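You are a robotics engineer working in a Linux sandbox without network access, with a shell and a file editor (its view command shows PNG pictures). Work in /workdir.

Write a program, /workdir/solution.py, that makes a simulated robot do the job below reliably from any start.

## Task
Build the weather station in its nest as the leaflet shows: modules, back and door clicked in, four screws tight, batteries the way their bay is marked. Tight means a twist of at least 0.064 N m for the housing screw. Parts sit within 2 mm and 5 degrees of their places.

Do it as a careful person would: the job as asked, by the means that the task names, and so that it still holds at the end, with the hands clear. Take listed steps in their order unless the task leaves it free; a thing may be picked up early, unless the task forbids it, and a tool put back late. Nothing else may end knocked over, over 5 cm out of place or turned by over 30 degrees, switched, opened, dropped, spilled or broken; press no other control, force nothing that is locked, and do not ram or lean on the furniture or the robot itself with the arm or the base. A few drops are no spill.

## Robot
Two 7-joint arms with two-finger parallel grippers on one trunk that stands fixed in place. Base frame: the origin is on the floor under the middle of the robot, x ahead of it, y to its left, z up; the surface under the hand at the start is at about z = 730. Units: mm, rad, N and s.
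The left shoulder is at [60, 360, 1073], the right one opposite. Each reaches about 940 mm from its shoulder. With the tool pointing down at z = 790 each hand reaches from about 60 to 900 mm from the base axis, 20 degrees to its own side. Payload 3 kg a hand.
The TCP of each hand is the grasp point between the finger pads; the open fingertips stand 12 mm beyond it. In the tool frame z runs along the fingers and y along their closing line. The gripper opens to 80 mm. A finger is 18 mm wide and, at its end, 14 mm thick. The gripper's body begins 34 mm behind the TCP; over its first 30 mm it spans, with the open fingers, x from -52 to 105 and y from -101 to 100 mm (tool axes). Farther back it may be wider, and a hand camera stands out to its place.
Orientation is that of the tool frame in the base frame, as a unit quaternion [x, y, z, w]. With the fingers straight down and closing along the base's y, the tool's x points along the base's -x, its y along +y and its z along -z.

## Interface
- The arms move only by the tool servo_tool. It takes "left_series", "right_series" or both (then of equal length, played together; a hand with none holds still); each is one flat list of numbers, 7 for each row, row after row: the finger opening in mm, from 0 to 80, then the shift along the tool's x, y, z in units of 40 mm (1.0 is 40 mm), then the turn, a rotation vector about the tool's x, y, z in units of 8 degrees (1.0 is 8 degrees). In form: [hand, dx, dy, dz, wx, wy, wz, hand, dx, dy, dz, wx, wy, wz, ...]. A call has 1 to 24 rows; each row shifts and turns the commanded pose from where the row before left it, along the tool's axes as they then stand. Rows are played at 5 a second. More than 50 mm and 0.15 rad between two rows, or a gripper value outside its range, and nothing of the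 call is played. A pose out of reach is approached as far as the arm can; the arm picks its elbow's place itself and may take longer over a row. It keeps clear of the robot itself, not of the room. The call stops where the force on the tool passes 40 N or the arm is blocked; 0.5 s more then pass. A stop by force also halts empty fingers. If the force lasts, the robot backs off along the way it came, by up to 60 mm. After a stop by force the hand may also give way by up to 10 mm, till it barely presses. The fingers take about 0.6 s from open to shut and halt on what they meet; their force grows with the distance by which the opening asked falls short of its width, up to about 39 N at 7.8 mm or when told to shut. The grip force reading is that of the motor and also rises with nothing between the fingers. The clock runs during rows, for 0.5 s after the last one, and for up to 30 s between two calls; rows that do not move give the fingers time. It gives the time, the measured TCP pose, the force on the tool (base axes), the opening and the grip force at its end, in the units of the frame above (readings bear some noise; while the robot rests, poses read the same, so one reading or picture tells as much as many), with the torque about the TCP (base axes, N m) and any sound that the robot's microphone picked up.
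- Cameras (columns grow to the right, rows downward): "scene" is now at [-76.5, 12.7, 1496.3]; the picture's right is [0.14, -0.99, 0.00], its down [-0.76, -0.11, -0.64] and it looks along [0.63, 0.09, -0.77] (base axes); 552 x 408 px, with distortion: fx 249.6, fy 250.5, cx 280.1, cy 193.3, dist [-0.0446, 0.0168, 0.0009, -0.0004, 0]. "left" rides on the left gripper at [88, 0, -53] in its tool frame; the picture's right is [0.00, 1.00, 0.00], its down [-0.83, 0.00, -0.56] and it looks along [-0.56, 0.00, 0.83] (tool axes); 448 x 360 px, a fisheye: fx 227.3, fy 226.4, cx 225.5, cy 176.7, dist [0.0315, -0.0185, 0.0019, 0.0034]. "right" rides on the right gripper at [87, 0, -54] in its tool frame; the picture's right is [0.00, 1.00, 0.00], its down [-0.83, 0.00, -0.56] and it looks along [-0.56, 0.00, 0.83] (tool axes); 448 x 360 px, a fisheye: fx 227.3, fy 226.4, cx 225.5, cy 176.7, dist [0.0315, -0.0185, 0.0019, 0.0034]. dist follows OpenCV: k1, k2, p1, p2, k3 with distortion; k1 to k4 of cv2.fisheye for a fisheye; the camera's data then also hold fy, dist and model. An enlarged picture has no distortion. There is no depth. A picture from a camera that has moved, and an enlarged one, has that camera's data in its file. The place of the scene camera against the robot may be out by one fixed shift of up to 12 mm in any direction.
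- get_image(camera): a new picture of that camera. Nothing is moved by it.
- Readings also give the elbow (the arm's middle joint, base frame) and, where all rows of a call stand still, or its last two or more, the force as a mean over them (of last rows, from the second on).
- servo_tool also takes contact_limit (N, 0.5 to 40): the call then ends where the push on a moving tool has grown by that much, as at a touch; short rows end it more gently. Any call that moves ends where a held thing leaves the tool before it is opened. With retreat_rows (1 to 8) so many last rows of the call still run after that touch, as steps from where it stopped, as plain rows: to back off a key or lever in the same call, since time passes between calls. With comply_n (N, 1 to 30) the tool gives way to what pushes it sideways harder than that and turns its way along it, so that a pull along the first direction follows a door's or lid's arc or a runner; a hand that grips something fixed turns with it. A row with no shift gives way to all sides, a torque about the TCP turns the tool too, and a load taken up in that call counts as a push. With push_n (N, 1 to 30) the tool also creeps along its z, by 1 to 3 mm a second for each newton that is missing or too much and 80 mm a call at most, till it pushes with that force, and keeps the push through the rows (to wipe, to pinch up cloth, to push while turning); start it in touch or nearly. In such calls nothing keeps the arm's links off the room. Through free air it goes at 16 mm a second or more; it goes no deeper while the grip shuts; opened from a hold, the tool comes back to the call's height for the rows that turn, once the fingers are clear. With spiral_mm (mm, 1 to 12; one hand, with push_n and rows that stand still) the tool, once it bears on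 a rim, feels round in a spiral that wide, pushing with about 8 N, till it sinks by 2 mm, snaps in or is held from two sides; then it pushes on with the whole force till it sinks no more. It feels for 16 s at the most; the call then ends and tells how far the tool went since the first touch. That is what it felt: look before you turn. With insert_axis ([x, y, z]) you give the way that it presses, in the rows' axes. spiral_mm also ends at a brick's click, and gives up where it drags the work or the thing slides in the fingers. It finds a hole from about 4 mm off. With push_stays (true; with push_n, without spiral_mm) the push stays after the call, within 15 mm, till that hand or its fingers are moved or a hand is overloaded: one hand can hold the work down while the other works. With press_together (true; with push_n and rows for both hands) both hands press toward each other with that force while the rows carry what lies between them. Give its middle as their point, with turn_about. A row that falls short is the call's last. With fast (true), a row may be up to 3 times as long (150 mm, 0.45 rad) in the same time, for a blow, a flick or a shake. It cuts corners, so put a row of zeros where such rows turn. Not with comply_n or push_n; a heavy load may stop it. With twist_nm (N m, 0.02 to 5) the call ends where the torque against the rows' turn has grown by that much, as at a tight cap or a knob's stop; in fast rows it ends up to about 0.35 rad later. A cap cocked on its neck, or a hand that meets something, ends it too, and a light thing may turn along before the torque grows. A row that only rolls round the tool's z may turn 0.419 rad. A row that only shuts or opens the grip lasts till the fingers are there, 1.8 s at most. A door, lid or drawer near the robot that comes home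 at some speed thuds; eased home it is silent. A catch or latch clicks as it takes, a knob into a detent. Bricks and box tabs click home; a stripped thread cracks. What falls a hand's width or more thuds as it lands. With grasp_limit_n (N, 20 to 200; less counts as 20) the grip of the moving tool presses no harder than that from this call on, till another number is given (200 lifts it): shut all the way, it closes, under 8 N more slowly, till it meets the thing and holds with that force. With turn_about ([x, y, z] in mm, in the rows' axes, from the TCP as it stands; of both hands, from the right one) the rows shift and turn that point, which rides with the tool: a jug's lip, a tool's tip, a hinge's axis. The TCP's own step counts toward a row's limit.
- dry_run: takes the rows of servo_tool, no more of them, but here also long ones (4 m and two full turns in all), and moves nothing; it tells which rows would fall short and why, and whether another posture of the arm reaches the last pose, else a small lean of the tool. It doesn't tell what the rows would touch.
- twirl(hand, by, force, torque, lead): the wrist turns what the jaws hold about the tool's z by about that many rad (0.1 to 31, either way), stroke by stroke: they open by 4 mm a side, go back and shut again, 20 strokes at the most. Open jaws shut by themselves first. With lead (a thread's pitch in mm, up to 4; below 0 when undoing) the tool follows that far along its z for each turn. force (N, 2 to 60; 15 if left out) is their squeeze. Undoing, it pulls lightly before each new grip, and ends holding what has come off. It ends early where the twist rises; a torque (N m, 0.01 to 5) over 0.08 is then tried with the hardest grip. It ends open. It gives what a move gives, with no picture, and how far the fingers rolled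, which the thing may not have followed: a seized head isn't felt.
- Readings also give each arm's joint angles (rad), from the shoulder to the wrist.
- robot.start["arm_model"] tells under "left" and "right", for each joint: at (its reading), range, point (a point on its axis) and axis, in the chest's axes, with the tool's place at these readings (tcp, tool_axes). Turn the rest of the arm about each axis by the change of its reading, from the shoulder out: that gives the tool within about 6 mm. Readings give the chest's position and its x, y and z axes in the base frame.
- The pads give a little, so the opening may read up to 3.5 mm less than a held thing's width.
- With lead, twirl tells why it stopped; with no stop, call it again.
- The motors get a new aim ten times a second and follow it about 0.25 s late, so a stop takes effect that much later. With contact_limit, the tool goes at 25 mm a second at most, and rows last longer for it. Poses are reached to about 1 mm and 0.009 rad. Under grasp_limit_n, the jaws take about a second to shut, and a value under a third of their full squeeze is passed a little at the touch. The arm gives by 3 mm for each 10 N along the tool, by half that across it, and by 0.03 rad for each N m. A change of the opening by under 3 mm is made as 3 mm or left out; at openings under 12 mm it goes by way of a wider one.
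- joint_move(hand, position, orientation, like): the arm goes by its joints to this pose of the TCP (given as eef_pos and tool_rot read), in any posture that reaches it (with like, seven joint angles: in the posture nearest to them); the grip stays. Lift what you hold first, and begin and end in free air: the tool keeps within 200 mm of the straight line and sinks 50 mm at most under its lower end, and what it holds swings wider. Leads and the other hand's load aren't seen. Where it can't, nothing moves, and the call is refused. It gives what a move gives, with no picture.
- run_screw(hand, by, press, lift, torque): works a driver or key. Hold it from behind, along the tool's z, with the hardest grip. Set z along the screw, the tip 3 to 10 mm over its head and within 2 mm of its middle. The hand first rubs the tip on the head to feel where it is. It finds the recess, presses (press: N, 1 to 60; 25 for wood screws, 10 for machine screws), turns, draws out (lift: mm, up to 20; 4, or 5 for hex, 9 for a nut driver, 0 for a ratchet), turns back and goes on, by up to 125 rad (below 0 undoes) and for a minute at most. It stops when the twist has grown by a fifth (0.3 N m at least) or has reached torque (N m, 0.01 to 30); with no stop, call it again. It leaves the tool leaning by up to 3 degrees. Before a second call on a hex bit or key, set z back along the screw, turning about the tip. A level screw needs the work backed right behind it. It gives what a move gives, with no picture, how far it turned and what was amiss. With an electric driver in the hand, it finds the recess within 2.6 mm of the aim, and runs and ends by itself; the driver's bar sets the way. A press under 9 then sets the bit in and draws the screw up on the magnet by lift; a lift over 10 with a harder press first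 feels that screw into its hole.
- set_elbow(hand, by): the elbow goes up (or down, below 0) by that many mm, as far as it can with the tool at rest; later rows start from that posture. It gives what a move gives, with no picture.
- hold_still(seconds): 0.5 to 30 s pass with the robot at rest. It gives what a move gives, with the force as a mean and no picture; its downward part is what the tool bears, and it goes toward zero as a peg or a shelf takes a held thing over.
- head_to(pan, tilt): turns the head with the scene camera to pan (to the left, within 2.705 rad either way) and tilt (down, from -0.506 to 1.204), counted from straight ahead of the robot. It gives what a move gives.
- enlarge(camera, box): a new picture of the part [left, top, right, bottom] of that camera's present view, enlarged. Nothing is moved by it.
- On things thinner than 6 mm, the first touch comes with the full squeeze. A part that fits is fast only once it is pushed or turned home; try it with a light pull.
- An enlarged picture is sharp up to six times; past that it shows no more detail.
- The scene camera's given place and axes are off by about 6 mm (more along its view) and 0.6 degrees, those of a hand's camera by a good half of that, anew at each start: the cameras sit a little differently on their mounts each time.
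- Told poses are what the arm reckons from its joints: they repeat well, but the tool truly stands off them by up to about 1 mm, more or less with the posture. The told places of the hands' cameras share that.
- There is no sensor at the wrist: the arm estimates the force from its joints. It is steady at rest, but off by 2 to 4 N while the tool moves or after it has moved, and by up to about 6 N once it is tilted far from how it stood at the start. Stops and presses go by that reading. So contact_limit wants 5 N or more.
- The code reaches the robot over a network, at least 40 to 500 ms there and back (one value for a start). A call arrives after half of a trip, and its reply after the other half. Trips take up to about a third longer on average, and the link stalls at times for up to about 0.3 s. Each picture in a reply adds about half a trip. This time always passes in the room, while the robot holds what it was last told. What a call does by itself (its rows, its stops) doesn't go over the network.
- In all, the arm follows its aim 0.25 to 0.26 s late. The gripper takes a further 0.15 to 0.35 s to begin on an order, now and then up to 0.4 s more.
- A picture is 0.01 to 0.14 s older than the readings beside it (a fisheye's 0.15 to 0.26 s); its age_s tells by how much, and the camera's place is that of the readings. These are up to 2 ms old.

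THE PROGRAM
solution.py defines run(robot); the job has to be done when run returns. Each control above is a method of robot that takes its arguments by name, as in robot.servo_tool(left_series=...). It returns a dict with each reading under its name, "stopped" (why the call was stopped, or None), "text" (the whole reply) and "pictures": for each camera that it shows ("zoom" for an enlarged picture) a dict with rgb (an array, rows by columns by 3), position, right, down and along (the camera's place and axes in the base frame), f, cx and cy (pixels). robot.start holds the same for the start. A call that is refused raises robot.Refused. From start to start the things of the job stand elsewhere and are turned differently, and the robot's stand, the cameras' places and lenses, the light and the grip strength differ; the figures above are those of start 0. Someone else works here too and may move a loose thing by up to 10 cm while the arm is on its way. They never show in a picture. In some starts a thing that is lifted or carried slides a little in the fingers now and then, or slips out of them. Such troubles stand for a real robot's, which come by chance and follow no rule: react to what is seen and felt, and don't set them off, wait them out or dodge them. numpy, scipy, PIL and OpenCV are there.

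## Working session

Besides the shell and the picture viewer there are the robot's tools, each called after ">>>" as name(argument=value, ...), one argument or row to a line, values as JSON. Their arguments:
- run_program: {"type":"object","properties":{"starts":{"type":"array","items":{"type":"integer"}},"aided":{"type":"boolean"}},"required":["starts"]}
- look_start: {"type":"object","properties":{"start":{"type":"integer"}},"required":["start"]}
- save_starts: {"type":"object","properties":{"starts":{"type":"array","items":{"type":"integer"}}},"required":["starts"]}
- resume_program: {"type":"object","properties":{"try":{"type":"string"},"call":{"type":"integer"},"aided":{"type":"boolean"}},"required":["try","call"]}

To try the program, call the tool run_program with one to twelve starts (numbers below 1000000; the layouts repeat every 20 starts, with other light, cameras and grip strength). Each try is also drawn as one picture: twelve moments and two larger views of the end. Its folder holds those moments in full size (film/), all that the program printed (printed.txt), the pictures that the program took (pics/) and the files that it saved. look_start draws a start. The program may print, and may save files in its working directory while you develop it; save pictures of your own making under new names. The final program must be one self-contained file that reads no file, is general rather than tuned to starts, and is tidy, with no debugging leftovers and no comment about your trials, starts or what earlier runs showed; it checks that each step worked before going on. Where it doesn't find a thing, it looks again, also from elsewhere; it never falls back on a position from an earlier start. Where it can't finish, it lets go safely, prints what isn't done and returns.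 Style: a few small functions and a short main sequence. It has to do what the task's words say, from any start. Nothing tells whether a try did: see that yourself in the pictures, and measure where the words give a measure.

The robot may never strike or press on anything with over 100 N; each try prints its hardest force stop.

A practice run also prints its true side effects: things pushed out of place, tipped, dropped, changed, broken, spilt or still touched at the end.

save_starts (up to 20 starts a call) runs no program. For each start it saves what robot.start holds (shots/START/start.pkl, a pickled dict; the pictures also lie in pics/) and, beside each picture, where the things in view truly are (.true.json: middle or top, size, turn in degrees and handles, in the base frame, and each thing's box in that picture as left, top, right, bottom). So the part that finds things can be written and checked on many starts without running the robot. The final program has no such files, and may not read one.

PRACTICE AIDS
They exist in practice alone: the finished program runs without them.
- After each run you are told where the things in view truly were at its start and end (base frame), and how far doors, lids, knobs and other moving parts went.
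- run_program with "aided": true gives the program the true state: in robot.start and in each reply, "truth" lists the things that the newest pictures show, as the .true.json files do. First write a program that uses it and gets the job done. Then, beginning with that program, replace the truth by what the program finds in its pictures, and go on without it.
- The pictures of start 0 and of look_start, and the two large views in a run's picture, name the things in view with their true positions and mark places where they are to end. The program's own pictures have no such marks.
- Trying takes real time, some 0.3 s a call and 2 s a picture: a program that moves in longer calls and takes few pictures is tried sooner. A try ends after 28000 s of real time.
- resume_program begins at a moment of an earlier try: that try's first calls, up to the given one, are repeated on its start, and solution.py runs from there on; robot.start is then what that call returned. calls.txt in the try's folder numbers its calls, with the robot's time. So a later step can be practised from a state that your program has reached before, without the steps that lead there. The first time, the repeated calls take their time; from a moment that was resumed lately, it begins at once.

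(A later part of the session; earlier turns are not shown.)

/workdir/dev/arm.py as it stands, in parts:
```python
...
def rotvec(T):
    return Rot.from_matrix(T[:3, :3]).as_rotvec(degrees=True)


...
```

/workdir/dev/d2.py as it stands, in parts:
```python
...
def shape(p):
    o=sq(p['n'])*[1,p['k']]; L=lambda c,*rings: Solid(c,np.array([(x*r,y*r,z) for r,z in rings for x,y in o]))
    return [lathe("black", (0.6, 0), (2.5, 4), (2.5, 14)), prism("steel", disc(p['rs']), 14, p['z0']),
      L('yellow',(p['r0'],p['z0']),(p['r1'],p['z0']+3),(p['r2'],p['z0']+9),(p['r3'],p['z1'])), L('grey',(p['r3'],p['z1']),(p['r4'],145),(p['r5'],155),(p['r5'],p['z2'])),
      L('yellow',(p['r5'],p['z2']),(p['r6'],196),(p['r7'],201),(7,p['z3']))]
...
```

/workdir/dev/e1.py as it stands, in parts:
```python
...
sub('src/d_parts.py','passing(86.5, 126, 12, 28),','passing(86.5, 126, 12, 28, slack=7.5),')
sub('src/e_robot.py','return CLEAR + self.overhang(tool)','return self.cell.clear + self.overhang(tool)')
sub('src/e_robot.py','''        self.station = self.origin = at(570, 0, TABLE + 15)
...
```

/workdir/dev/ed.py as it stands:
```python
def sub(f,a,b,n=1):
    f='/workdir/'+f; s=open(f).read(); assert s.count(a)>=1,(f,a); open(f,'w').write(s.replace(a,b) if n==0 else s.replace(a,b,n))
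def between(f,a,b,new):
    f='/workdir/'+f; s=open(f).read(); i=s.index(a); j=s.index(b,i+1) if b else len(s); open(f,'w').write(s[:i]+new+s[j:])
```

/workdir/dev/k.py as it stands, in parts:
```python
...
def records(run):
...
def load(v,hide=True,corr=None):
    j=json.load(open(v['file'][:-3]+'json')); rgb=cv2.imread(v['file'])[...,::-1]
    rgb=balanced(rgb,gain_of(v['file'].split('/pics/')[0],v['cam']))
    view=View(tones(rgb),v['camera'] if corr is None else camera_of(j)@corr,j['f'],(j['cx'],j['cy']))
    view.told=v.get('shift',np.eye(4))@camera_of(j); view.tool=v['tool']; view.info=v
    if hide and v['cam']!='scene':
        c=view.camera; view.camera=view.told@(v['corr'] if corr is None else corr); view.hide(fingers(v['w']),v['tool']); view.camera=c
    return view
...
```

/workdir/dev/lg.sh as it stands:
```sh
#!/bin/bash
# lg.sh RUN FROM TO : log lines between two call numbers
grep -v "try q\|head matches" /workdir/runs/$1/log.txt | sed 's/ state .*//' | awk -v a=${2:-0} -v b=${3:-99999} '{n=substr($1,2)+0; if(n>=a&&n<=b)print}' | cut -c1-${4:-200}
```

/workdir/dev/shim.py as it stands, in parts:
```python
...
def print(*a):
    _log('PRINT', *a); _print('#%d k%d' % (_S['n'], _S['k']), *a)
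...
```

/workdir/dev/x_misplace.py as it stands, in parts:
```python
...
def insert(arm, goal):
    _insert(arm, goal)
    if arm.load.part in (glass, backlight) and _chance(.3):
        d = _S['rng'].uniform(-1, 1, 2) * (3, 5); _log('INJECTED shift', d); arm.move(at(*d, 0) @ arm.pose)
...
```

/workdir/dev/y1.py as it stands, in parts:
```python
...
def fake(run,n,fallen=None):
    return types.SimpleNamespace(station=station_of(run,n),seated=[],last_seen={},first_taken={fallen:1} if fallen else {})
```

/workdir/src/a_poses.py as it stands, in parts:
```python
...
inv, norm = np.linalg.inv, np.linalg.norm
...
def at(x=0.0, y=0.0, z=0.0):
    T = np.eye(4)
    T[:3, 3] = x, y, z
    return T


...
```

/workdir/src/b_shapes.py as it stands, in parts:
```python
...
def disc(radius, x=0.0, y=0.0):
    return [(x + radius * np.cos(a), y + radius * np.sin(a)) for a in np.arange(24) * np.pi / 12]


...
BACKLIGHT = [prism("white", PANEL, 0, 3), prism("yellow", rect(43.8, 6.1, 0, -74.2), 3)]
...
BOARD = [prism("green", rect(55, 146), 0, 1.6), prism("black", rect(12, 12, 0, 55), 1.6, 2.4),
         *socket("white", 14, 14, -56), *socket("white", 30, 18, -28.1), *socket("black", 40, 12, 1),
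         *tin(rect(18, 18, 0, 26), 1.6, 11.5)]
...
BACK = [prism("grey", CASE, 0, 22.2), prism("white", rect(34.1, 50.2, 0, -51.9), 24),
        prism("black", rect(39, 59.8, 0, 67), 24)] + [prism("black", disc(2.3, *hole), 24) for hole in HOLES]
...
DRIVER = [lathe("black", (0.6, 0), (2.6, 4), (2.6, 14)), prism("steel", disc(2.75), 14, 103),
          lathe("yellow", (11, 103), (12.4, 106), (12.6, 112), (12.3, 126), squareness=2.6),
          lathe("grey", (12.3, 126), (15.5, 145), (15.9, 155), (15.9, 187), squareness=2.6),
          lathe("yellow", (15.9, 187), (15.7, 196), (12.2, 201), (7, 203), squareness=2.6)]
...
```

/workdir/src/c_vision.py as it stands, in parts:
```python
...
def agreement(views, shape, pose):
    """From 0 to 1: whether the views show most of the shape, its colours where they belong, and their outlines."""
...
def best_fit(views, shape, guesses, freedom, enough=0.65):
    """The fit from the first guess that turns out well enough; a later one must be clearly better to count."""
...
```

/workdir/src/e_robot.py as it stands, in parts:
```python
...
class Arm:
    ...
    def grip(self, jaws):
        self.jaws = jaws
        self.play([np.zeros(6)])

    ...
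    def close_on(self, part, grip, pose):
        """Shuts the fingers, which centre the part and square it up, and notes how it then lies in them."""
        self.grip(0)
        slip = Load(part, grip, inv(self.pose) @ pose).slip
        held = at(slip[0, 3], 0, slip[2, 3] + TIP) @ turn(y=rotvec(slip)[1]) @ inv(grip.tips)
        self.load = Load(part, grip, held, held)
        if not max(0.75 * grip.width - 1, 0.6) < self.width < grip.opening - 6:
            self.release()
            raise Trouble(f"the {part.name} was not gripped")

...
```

```bash
cd /workdir && cat > dev/t_q.py <<'E'
import sys,os,re,collections,numpy as np
real=collections.defaultdict(list); fake=collections.defaultdict(list)
for run in sorted(os.listdir('runs')):
    if run<sys.argv[1] or not os.path.exists(f'runs/{run}/log.txt'): continue
    best={}
    for l in open(f'runs/{run}/log.txt'):
        m=re.match(r'#(\d+) \S+\s+identify \w+ (\w+) s(\S+) q(\S+) .*TRUE d=\[(.*?)\]',l)
        if m:
            d=np.linalg.norm(np.array(m[5].split(),float)[:2]); k=(m[1],m[2] if m[2]!='RACKED' else 'SCREW'); 
            if k not in best or float(m[4])>best[k][0]: best[k]=(float(m[4]),d)
    for (n,name),(q,d) in best.items(): (real if d<10 else fake)[name].append((q,run[:3]+':'+run[9:],n))
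for k in real:
    print(k,len(real[k]),'real',[q for q,*_ in sorted(real[k]) if .35<q<.68]); print('    fake',len(fake[k]),[(q,r) for q,r,n in sorted(fake[k])[::-1] if q>(.33 if k in 'GLASS BACKLIGHT BOARD BACK DRIVER'.split() else .47)][:14])
E
python3 dev/t_q.py 066; grep -h "gripped" runs/06[6-9]*/log.txt runs/07*/log.txt | grep -v "PRINT\|shift" | sed 's/.*gripped \w* //; s/ slip.*//' | awk '{w=$NF; $NF=""; a[$0]=a[$0]" "w} END{for(k in a) print k, a[k]}' | python3 -c "
import sys,numpy as np
for l in sorted(sys.stdin):
    k,v=l.split(' w '); v=np.sort(np.array(v.split(),float)); print(k,len(v),v[:3],np.median(v),v[-5:])"
```

```text
BACK 74 real [0.64]
    fake 23 []
BATTERY 220 real [0.39, 0.46, 0.49, 0.5, 0.52, 0.56, 0.56, 0.57, 0.63, 0.63, 0.63, 0.63, 0.63, 0.63, 0.63, 0.63, 0.64, 0.65, 0.65, 0.65, 0.65, 0.66, 0.66, 0.66, 0.67, 0.67, 0.67, 0.67]
    fake 107 [(0.7, '070:618'), (0.55, '073:751')]
DOOR 78 real [0.65, 0.65]
    fake 29 [(0.63, '072:710'), (0.62, '072:710'), (0.62, '072:710'), (0.62, '072:710'), (0.61, '072:710'), (0.61, '072:710'), (0.61, '072:710'), (0.61, '072:710'), (0.61, '072:710'), (0.6, '072:710'), (0.6, '072:710'), (0.6, '072:710'), (0.6, '072:710'), (0.59, '072:710')]
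GLASS 70 real [0.38, 0.64]
    fake 34 []
BACKLIGHT 63 real []
    fake 0 []
SPEAKER 62 real []
    fake 0 []
BOARD 63 real [0.64]
    fake 0 []
KEYS 64 real []
    fake 1 []
RADIO 108 real [0.49, 0.51, 0.57]
    fake 195 [(0.57, '074:771'), (0.57, '071:716'), (0.55, '074:771'), (0.55, '074:771'), (0.55, '071:716'), (0.54, '071:716'), (0.53, '074:771'), (0.53, '074:771'), (0.52, '074:771'), (0.52, '071:716'), (0.51, '074:771'), (0.49, '074:771'), (0.49, '071:716')]
PRESSURE 78 real []
    fake 15 [(0.53, '073:757')]
DRIVER 341 real [0.37, 0.41, 0.42, 0.45, 0.46, 0.47, 0.47, 0.47, 0.47, 0.47, 0.47, 0.48, 0.48, 0.49, 0.5, 0.5, 0.52, 0.53, 0.55, 0.56, 0.56, 0.56, 0.57, 0.57, 0.57, 0.58, 0.58, 0.58, 0.58, 0.58, 0.59, 0.59, 0.59, 0.59, 0.59, 0.59, 0.59, 0.59, 0.6, 0.6, 0.6, 0.6, 0.6, 0.6, 0.6, 0.6, 0.6, 0.61, 0.61, 0.61, 0.61, 0.61, 0.61, 0.61, 0.61, 0.61, 0.61, 0.61, 0.61, 0.61, 0.61, 0.61, 0.61, 0.61, 0.61, 0.61, 0.61, 0.61, 0.62, 0.62, 0.62, 0.62, 0.62, 0.62, 0.62, 0.62, 0.62, 0.62, 0.62, 0.62, 0.62, 0.62, 0.62, 0.62, 0.62, 0.62, 0.62, 0.62, 0.62, 0.62, 0.62, 0.62, 0.62, 0.63, 0.63, 0.63, 0.63, 0.63, 0.63, 0.63, 0.63, 0.63, 0.63, 0.63, 0.63, 0.63, 0.63, 0.63, 0.63, 0.63, 0.63, 0.63, 0.63, 0.63, 0.63, 0.63, 0.63, 0.63, 0.63, 0.63, 0.63, 0.63, 0.63, 0.63, 0.63, 0.63, 0.63, 0.63, 0.63, 0.63, 0.63, 0.64, 0.64, 0.64, 0.64, 0.64, 0.64, 0.64, 0.64, 0.64, 0.64, 0.64, 0.64, 0.64, 0.64, 0.64, 0.64, 0.64, 0.64, 0.64, 0.64, 0.64, 0.64, 0.64, 0.64, 0.64, 0.64, 0.64, 0.64, 0.65, 0.65, 0.65, 0.65, 0.65, 0.65, 0.65, 0.65, 0.65, 0.65, 0.65, 0.65, 0.65, 0.65, 0.65, 0.65, 0.65, 0.65, 0.65, 0.65, 0.65, 0.65, 0.65, 0.65, 0.65, 0.65, 0.65, 0.66, 0.66, 0.66, 0.66, 0.66, 0.66, 0.66, 0.66, 0.66, 0.66, 0.66, 0.66, 0.66, 0.66, 0.66, 0.66, 0.66, 0.66, 0.66, 0.66, 0.66, 0.66, 0.66, 0.66, 0.66, 0.66, 0.66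, 0.66, 0.66, 0.67, 0.67, 0.67, 0.67, 0.67, 0.67, 0.67, 0.67, 0.67, 0.67, 0.67, 0.67, 0.67, 0.67, 0.67, 0.67, 0.67, 0.67]
    fake 35 [(0.57, '073:751'), (0.53, '073:743'), (0.51, '073:750'), (0.43, '073:744'), (0.36, '073:740')]
SCREW 375 real [0.48, 0.56, 0.56, 0.57, 0.59, 0.59, 0.62, 0.63, 0.63, 0.67]
    fake 52 []
back fit 74 [70.8 70.8 70.8] 71.0 [71.1 71.2 71.2 71.3 71.4]
backlight fit 63 [41.9 41.9 42. ] 42.2 [42.3 42.3 42.4 42.4 42.5]
battery door fit 66 [1.6 1.6 1.6] 1.8 [1.9 1.9 1.9 1.9 2. ]
battery fit 150 [12.5 12.5 12.5] 12.7 [12.9 12.9 12.9 13.  13. ]
display glass fit 68 [42. 42. 42.] 42.2 [42.5 42.6 44.4 44.6 44.6]
key block fit 61 [38.8 38.8 38.8] 39.1 [39.2 39.2 39.2 39.2 39.2]
main board fit 61 [17. 17. 17.] 17.1 [17.2 17.2 17.2 17.3 17.3]
pressure module fit 59 [12.9 12.9 12.9] 13.1 [13.3 13.3 13.3 13.3 13.3]
pressure module pass 9 [12.9 13.  13. ] 13.2 [13.2 13.3 13.3 13.4 13.4]
radio module fit 65 [28.9 29.  29. ] 29.1 [29.3 29.3 29.3 29.3 29.3]
radio module pass 2 [29.3 29.4] 29.35 [29.3 29.4]
screw fit 235 [5.3 5.5 5.6] 6.0 [6.3 6.3 6.3 6.3 6.5]
screw pass 159 [1.5 1.5 1.5] 1.7 [2. 2. 2. 2. 2.]
screwdriver fit 84 [28.2 28.9 29.2] 31.65 [32.5 32.5 32.5 32.6 33.1]
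screwdriver pass 204 [23.5 24.1 24.8] 27.5 [28.9 28.9 30.  30.  30. ]
speaker fit 60 [12.2 12.2 12.5] 13.3 [13.6 13.6 13.6 13.7 13.7]
```

```bash
cd /workdir && dev/lg.sh 074_start764 1060 1420 190 | grep -v "hand matches\|check_load\|joint_move\|MOUNT\|PRINT" | cut -c1-165 | awk '!/identify/' | head -60; ls runs/074_start764/f11[0-4]*
```

```text
#1080 1503s  TAKE screw shift right pitch 0 placer None twist 74 stretch 516 open 22 cost 6.0 crowd 0.07
#1085 1511s   fit take SCREW q0.50 moved [-0.   0.1 -0. ] [0.  0.  0.7] [543.2 -24.3 739.7] lean[45.5 65.8] yaw55.3 TRUE d=[-1.3  0.2  0.1] yaw-157.0 tilt80
#1096 1523s   lower right left 10.2 err [ 0.4  0.  10.3] [ 0.1 -0.1  0. ] [550.1 -29.4 761.3] lean[ 0.1 -0.1] yaw5 F [0.0, -0.1, 2.6]
#1105 1538s  TAKE screw shift right pitch 0 placer None twist 75 stretch 516 open 22 cost 10.0 crowd 0.07
#1110 1546s   fit take SCREW q0.50 moved [-0.2 -0.  -0. ] [ 0.  -0.   0.9] [543.  -24.2 739.7] lean[45.5 65.8] yaw55.3 TRUE d=[-1.5  0.3  0. ] yaw-157.0 tilt80
#1121 1558s   lower right left 10.2 err [ 0.2  0.4 10.5] [-0.2 -0.1 -0.1] [549.7 -28.9 761.4] lean[-0.2 -0.1] yaw5 F [-0.9, -1.3, 2.3]
#1130 1574s  TAKE screw shift right pitch 0 placer None twist 25 stretch 517 open 22 cost 12.3 crowd 0.50
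#1135 1582s   fit take SCREW q0.62 moved [ 0.4 -0.2  0. ] [-0.   0.  -0.3] [543.6 -24.3 739.7] lean[47.1 64.7] yaw53.9 TRUE d=[-1.   0.1  0.1] yaw-157.0 tilt80
#1141 1589s   lower right left 25.4 err [-0.7  1.2 25.6] [ 0.3 -0.1  0.2] [549.9 -27.6 776.6] lean[ 0.3 -0.1] yaw104 F [1.5, 1.5, 2.3]
#1150 1605s  TAKE screw shift right pitch 0 placer None twist 64 stretch 519 open 24 cost 14.0 crowd 0.08
#1155 1613s   fit take SCREW q0.65 moved [-0.2 -0.  -0. ] [ 0.  -0.  -0.1] [543.2 -24.2 739.7] lean[46.  65.4] yaw54.8 TRUE d=[-1.4  0.2  0.1] yaw-157.0 tilt80
#1166 1626s   lower right left 10.0 err [-0.1  0.7 10.2] [ 0.4 -0.1  0.2] [552.2 -27.9 761.2] lean[ 0.4 -0.1] yaw15 F [-0.7, 1.2, 3.0]
#1177 1643s   fit locate BACK q0.82 moved [-0.  -0.1 -0.1] [0.1 0.  0.2] [667.4 -23.  755.7] lean[0.3 0.1] yaw0.2 TRUE d=[-0.5  0.  -0.3] yaw-90.0 tilt0
#1177 1643s  TAKE screw pass left pitch 0 placer right twist 48 stretch 540 open 13 cost 14.8 crowd 0.50
#1183 1655s   fit take SCREW q0.48 moved [ 0.3  0.1 -0. ] [0.  0.  0.7] [543.6 -24.1 739.7] lean[46.  65.4] yaw54.9 TRUE d=[-1.   0.4  0.1] yaw-157.0 tilt80
#1189 1663s   lower left left 26.5 err [ 0.5  0.4 27.6] [-0.2 -0.2 -0.1] [542.5 -22.5 777.7] lean[-0.2 -0.2] yaw-35 F [-0.1, 4.5, 6.1]
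#1199 1685s  TAKE screw shift right pitch 0 placer None twist 15 stretch 516 open 25 cost 15.0 crowd 0.50
#1204 1693s   fit take SCREW q0.62 moved [ 0.  -0.1 -0. ] [0.  0.  1.7] [543.4 -24.3 739.6] lean[45.1 66. ] yaw55.6 TRUE d=[-1.1  0.3  0. ] yaw-157.0 tilt80
#1211 1701s   lower right left 22.0 err [-0.1  0.8 22.6] [-0.1 -0.1 -0.4] [549.9 -28.  773.5] lean[-0.1 -0.1] yaw65 F [0.2, 2.0, 3.7]
#1220 1717s  TAKE screw shift right pitch 0 placer None twist 55 stretch 518 open 17 cost 16.2 crowd 0.50
#1225 1725s   fit take SCREW q0.52 moved [ 0.2 -0.1 -0. ] [0.  0.  0.8] [543.6 -24.3 739.7] lean[46.3 65.2] yaw54.6 TRUE d=[-1.   0.2  0.1] yaw-157.0 tilt80
#1236 1737s   lower right left 10.0 err [ 0.3 -0.7 10.3] [ 0.3  0.4 -0. ] [555.  -33.2 761.3] lean[0.3 0.4] yaw135 F [-1.7, 1.0, 2.4]
#1247 1756s   fit locate BACK q0.83 moved [-0.1  0.1 -0.3] [ 0.1  0.  -0. ] [667.4 -22.9 755.4] lean[0.4 0.1] yaw0.1 TRUE d=[-0.6  0.1 -0.6] yaw-90.0 tilt0
#1247 1756s  TAKE screw pass left pitch 0 placer right twist 48 stretch 540 open 13 cost 18.8 crowd 0.50
#1253 1769s   fit take SCREW q0.45 moved [ 0.5 -0.  -0. ] [ 0.   0.  -0.6] [543.6 -24.1 739.7] lean[47.2 64.6] yaw53.8 TRUE d=[-1.   0.3  0.1] yaw-157.0 tilt80
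#1259 1776s   lower left left 26.3 err [ 0.2  0.6 26.7] [ 0.   0.  -0.2] [542.3 -22.3 776.8] lean[-0. -0.] yaw-36 F [0.3, 3.9, 4.1]
#1269 1798s  TAKE screw shift right pitch 0 placer None twist 14 stretch 516 open 25 cost 19.0 crowd 0.50
#1274 1806s   fit take SCREW q0.66 moved [-0.  -0.4  0. ] [-0.  -0.   0.9] [543.3 -24.5 739.7] lean[45.3 65.9] yaw55.5 TRUE d=[-1.2  0.   0.1] yaw-157.0 tilt80
#1281 1814s   lower right left 21.2 err [ 0.2  1.1 21.4] [0.3 0.  0.1] [550.1 -28.  772.4] lean[0.3 0. ] yaw66 F [-1.3, 0.9, 2.2]
#1290 1830s  TAKE screw shift right pitch 0 placer None twist 55 stretch 518 open 17 cost 20.3 crowd 0.50
#1295 1838s   fit take SCREW q0.54 moved [0.3 0.  0. ] [0.  0.  1.1] [543.8 -24.1 739.7] lean[46.5 65. ] yaw54.4 TRUE d=[-0.8  0.3  0.1] yaw-157.0 tilt80
#1306 1850s   lower right left 10.2 err [-0.2  0.2 10.4] [-0.   0.3  0. ] [554.7 -32.2 761.4] lean[-0.   0.3] yaw134 F [-1.6, 1.6, 2.8]
#1316 1870s  TAKE screw shift right pitch 0 placer None twist 64 stretch 519 open 24 cost 21.4 crowd 0.09
#1321 1878s   fit take SCREW q0.54 moved [ 0.2 -0.1 -0. ] [0.  0.  0.6] [543.4 -24.3 739.6] lean[45.5 65.8] yaw55.3 TRUE d=[-1.1  0.2  0. ] yaw-157.0 tilt80
#1332 1891s   lower right left 10.3 err [ 0.1  0.3 10.4] [-0.1  0.2  0.4] [552.6 -28.3 761.3] lean[-0.1  0.2] yaw16 F [0.3, -0.5, 3.6]
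#1343 1908s   fit locate BACK q0.83 moved [ 0.2 -0.1  0.1] [0.1 0.  0. ] [667.5 -22.9 755.5] lean[0.5 0.2] yaw0.2 TRUE d=[-0.4  0.  -0.5] yaw-90.0 tilt0
#1343 1908s  TAKE screw pass left pitch 0 placer right twist 47 stretch 540 open 13 cost 23.2 crowd 0.50
#1349 1921s   fit take SCREW q0.43 moved [0.3 0.2 0. ] [ 0.   0.  -3.7] [544.2 -23.4 739.6] lean[51.9 60.8] yaw49.5 TRUE d=[-0.8  0.4  0. ] yaw-157.0 tilt80
#1355 1928s   lower left left 25.5 err [ 0.6 -0.  26.2] [0.2 0.3 0.3] [543.3 -22.2 776.3] lean[0.2 0.3] yaw-40 F [-0.6, 2.4, 3.0]
#1365 1950s  TAKE screw shift right pitch 0 placer None twist 5 stretch 516 open 25 cost 23.6 crowd 0.50
#1370 1958s   fit take SCREW q0.48 moved [-0.3  0.2 -0. ] [ 0.   0.  -0.6] [543.3 -24.  739.7] lean[47.4 64.4] yaw53.6 TRUE d=[-1.4  0.3  0.1] yaw-157.0 tilt80
#1382 1972s   lower right left -0.3 err [ 0.   0.2 -0.3] [-0.1  0.2 -0.1] [549.9 -28.6 750.7] lean[-0.1  0.2] yaw74 F [-0.3, 0.1, -0.4]
#1383 1974s   gripped right screw shift w 15.2 slip [ 0.2  0.  -0.2] [ 0.  -0.2 -0. ]
#1385 1975s     slip [0.3 0.2 0.3] [ 0.  -0.2  0.1] w 15.2 TRUE d=[-1.2 -0.1 -0.1] yaw-150.0 tilt82
#1392 1985s   lower right left 0.2 err [-0.1 -0.5  0.2] [-0.1 -0.2  0.2] [516.9 151.3 751.8] lean[-0.3 -0.2] yaw93 F [1.1, 0.3, -0.9]
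#1406 2019s   fit locate BACK q0.87 moved [-0.1  0.  -0.1] [0. 0. 0.] [667.4 -22.9 755.4] lean[0.5 0.2] yaw0.2 TRUE d=[-0.6  0.1 -0.6] yaw-90.0 tilt0
#1406 2019s  TAKE screw pass left pitch 0 placer right twist 55 stretch 421 open 13 cost 0.7 crowd 0.00
#1412 2030s   fit take SCREW q0.59 moved [ 0.2 -0.2  0. ] [-0.  -0.   1.5] [509.  152.4 739.7] lean[18.4 77.8] yaw76.7 TRUE d=[-0.3 -0.4  0.1] yaw-136.0 tilt80
runs/074_start764/f1103_identify_RACKED.jpg
runs/074_start764/f1103_identify_SCREW.jpg
runs/074_start764/f1110_take_SCREW.jpg
runs/074_start764/f1128_identify_RACKED.jpg
runs/074_start764/f1128_identify_SCREW.jpg
runs/074_start764/f1135_take_SCREW.jpg
runs/074_start764/f1148_identify_RACKED.jpg
runs/074_start764/f1148_identify_SCREW.jpg
```

```bash
cd /workdir && python3 -c "
import cv2,numpy as np
a=[cv2.imread('runs/074_start764/'+f) for f in ['f1103_identify_SCREW.jpg','f1110_take_SCREW.jpg','f1135_take_SCREW.jpg','f1370_take_SCREW.jpg']]
w=max(i.shape[1] for i in a); a=[np.pad(i,((0,0),(0,w-i.shape[1]),(0,0))) for i in a]
cv2.imwrite('dev/m.png',np.vstack([np.hstack(a[:2]),np.hstack(a[2:])]))"; dev/lg.sh 074_start764 780 900 190 | grep -v "hand matches\|check_load\|joint_move\|MOUNT\|PRINT" | cut -c1-165 | awk '!/identify/' | head -20
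```

```text
#800 1060s  TAKE screw shift right pitch 0 placer None twist 82 stretch 507 open 25 cost 5.9 crowd 0.06
#805 1069s   fit take SCREW q0.46 moved [ 1.2 -0.3  0. ] [-0.  -0.   1.5] [554.2 -47.7 739.7] lean[80.  -0.5] yaw-0.4 TRUE d=[ 0.2 -0.6  0.1] yaw147.0 tilt80
#817 1082s   lower right left 6.0 err [0.9 0.1 6.3] [0.3 0.2 0.2] [559.3 -57.4 757.3] lean[0.3 0.2] yaw160 F [0.4, 0.4, 1.5]
#826 1100s  TAKE screw shift right pitch 0 placer None twist 69 stretch 505 open 25 cost 8.7 crowd 0.08
#831 1107s   fit take SCREW q0.74 moved [-0.   0.1 -0. ] [0.  0.  0.8] [552.9 -47.2 739.6] lean[79.9 -1.6] yaw-1.2 TRUE d=[-1.2 -0.1  0. ] yaw147.0 tilt80
#843 1120s   lower right left 5.9 err [ 0.4 -0.1  6.4] [0.2 0.  0.3] [553.2 -55.4 757.3] lean[0.2 0. ] yaw9 F [0.0, 0.7, 0.6]
#854 1136s   fit locate BACK q0.82 moved [ 0.2  0.4 -0.2] [0.1 0.1 0.2] [667.2 -24.  756.3] lean[0.1 0.1] yaw0.6 TRUE d=[-0.7  0.   0.3] yaw-90.0 tilt0
#854 1136s  TAKE screw pass left pitch 0 placer right twist 8 stretch 563 open 13 cost 10.1 crowd 0.50
#860 1148s   fit take SCREW q0.41 moved [0.9 0.4 0. ] [-0.  -0.  -3.7] [554.9 -46.9 739.7] lean[79.6 -7.8] yaw-5.6 TRUE d=[0.1 0.3 0.1] yaw147.0 tilt80
#872 1162s   lower left left 0.5 err [0.6 0.1 0.5] [-0.2  0.2 -0. ] [555.7 -44.8 750.6] lean[-0.2  0.2] yaw-96 F [2.6, 2.4, 2.0]
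#873 1163s   gripped left screw pass w 1.6 slip [0.2 0.  0.5] [-0.   0.1 -0. ]
#875 1164s     slip [0.2 0.  0.5] [-0.   0.1 -0. ] w 1.6 TRUE d=[-0.5  0.8 -0.1] yaw139.0 tilt80
#886 1183s   lower right left 0.5 err [0.  0.4 0.5] [ 0.   0.3 -0.1] [567.6   6.6 955.9] lean[-10.2   0.5] yaw90 F [-0.3, -1.2, 0.1]
#887 1184s   gripped right screw fit w 6.0 slip [0.4 0.  0.4] [0.  0.1 0. ]
#894 1199s     slip [0.4 0.  0.4] [0.  0.1 0. ] w 6.0 TRUE d=[-0.4 -0.5 -0.2] yaw87.0 tilt0
```

View /workdir/dev/m.png

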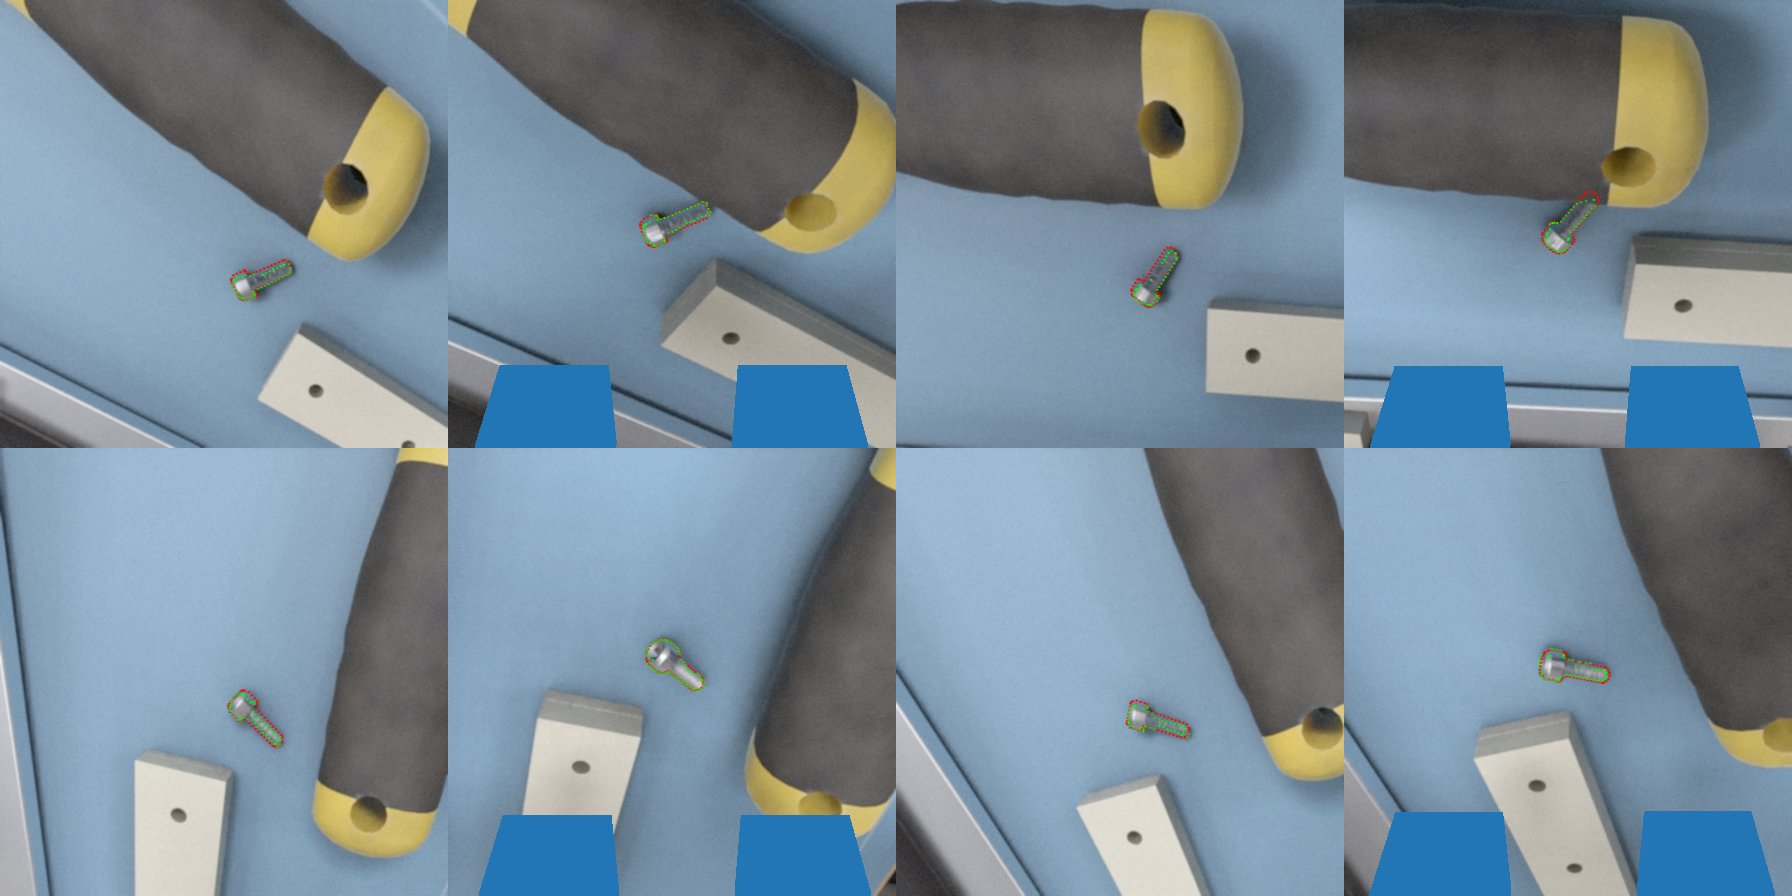

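```bash
cd /workdir && cp -r src src_bak11 && cat > dev/e2.py <<'E'
import sys; sys.path.insert(0,'dev')
from ed import *
# grip width guard
sub('src/e_robot.py','''        if not max(0.75 * grip.width - 1, 0.6) < self.width < grip.opening - 6:
''','''        if not max(0.75 * grip.width - 1, 0.6) < self.width < grip.opening - (9.8 if part in PANELS else 6):
''')
E
grep -n "dataclass" -A1 src/d_parts.py | head; cat dev/x_misplace.py; cat > dev/t_settle.py <<'E'
import sys,time; sys.path.insert(0,'/workdir/dev')
from k import *
G=globals()
for run in sorted(os.listdir('runs')):
    if not run.startswith(('074',)): continue
    for r in records(run):
        if r['who']=='check_seated' and r['name'] in ('GLASS','BACKLIGHT'):
            vs=[load(v) for v in r['views']]; shape=G[r['name']]; goal=r['guess']; t=time.time()
            guesses=[goal]+[goal@at(*a,3) for a in disc(4)[::6]]+[goal@at(*a,8) for a in disc(9)[::3]]
            pose,q=best_fit(vs,shape,guesses,np.array([2,2,1.5,1,1,2]),enough=1)
            print(run,r['name'],'old q%.2f'%r['result'][1],'new q%.2f'%q,'agr %.2f'%agreement(vs,shape,pose),(pose-goal)[:3,3],rotvec(pose@inv(goal)),'%.1fs'%(time.time()-t))
E
python3 dev/t_settle.py
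```

```text
3:@dataclass
4-class Grip:
--
37:@dataclass
38-class Part:
--
80:@dataclass
81-class Base:
--
87:@dataclass

_slant, _insert, _fasten = slant_in, insert, fasten
def _chance(p):
    return _S['rng'].random() < p
def slant_in(arm, goal):
    _slant(arm, goal)
    if _chance(.35) and not _S.get('hung%d' % _S['k']):
        _S['hung%d' % _S['k']] = True; d = _S['rng'].uniform(3, 5); _log('INJECTED hang', d); arm.move(at(*-goal[:3, 2] * d) @ arm.pose)
def insert(arm, goal):
    _insert(arm, goal)
    if arm.load.part in (glass, backlight) and _chance(.3):
        d = _S['rng'].uniform(-1, 1, 2) * (3, 5); _log('INJECTED shift', d); arm.move(at(*d, 0) @ arm.pose)
_wrap('lift_out', lambda r, *a: _log('  LIFTED OUT'))
074_start760 GLASS old q0.72 new q0.72 agr 0.76 [-0.14 -0.24  0.74] [-0.17 -0.17  0.13] 2.5s
074_start760 BACKLIGHT old q1.00 new q1.00 agr 1.00 [ 0.12 -0.17  0.88] [-0.03  0.22 -0.07] 2.1s
074_start761 GLASS old q0.74 new q0.74 agr 0.78 [ 0.88 -0.28  0.88] [ 0.09 -0.13 -0.12] 2.6s
074_start761 BACKLIGHT old q0.83 new q0.83 agr 0.77 [-0.13 -7.34  5.63] [-2.24  4.58  0.17] 2.2s
074_start761 BACKLIGHT old q0.95 new q0.95 agr 0.96 [0.53 0.89 0.13] [-0.    0.06  0.03] 2.2s
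074_start762 GLASS old q0.67 new q0.67 agr 0.72 [ 0.03 -0.39  0.36] [-0.07 -0.02  0.19] 2.6s
074_start762 BACKLIGHT old q0.95 new q0.95 agr 0.96 [0.19 0.02 0.84] [ 0.23 -0.02  0.01] 2.2s
074_start764 GLASS old q0.67 new q0.67 agr 0.71 [ 0.3  -0.03  0.88] [ 0.04 -0.27  0.07] 2.7s
074_start764 BACKLIGHT old q0.98 new q0.98 agr 0.98 [-1.06  0.12  1.23] [-0.18  0.26  0.56] 1.9s
074_start766 GLASS old q0.76 new q0.76 agr 0.80 [-0.08  0.32  0.65] [ 0.14 -0.15  0.52] 2.3s
074_start766 BACKLIGHT old q0.94 new q0.94 agr 0.95 [0.38 0.19 1.  ] [ 0.42 -0.1  -0.29] 1.6s
074_start767 GLASS old q0.66 new q0.66 agr 0.72 [-0.53  0.02  0.84] [ 0.23 -0.24  0.05] 1.6s
074_start767 BACKLIGHT old q0.98 new q0.98 agr 0.98 [-0.25 -0.16  0.74] [ 0.28 -0.01  0.18] 1.3s
074_start769 GLASS old q0.56 new q0.56 agr 0.61 [ 0.06 -0.52  0.44] [-0.16  0.15 -0.41] 2.6s
074_start769 BACKLIGHT old q0.92 new q0.92 agr 0.93 [ 0.12 -0.19  1.37] [ 0.24 -0.07  0.01] 2.2s
074_start771 GLASS old q0.36 new q0.80 agr 0.83 [-8.57 -3.57  9.04] [ 0.29  0.77 -3.18] 2.5s
074_start771 GLASS old q0.72 new q0.72 agr 0.75 [ 0.83 -0.4   0.83] [ 0.16  1.05 -0.48] 2.6s
074_start771 BACKLIGHT old q0.99 new q0.99 agr 0.99 [0.54 0.07 0.89] [-0.37  1.34 -0.14] 1.6s
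074_start772 GLASS old q0.79 new q0.79 agr 0.84 [-0.35 -0.38  0.7 ] [ 0.02  0.05 -0.1 ] 1.8s
074_start772 BACKLIGHT old q1.00 new q1.00 agr 1.00 [ 0.58 -0.26  0.95] [0.11 0.08 0.21] 1.6s
074_start775 GLASS old q0.79 new q0.79 agr 0.83 [-0.15  0.5   0.79] [0.06 0.01 0.04] 1.6s
074_start775 BACKLIGHT old q0.98 new q0.98 agr 0.98 [-0.31  0.46  1.46] [ 0.58  0.04 -0.06] 1.3s
074_start776 GLASS old q0.73 new q0.73 agr 0.79 [ 0.24 -5.23  4.82] [-3.18  0.17  0.18] 1.6s
074_start776 GLASS old q0.74 new q0.74 agr 0.79 [0.34 1.03 0.47] [-0.08 -0.1   0.04] 2.6s
074_start776 BACKLIGHT old q0.95 new q0.95 agr 0.95 [ 0.96 -5.81  3.76] [-1.74 -0.11 -0.29] 2.2s
074_start776 BACKLIGHT old q0.98 new q0.98 agr 0.98 [1.14 0.58 1.33] [ 0.48  0.13 -0.  ] 2.2s
074_start778 GLASS old q0.66 new q0.66 agr 0.69 [0.45 0.03 0.74] [-0.02  0.03  0.34] 2.7s
074_start778 BACKLIGHT old q0.99 new q0.99 agr 0.99 [-0.2  -0.23  0.9 ] [-0.01  0.06 -0.09] 2.2s
```

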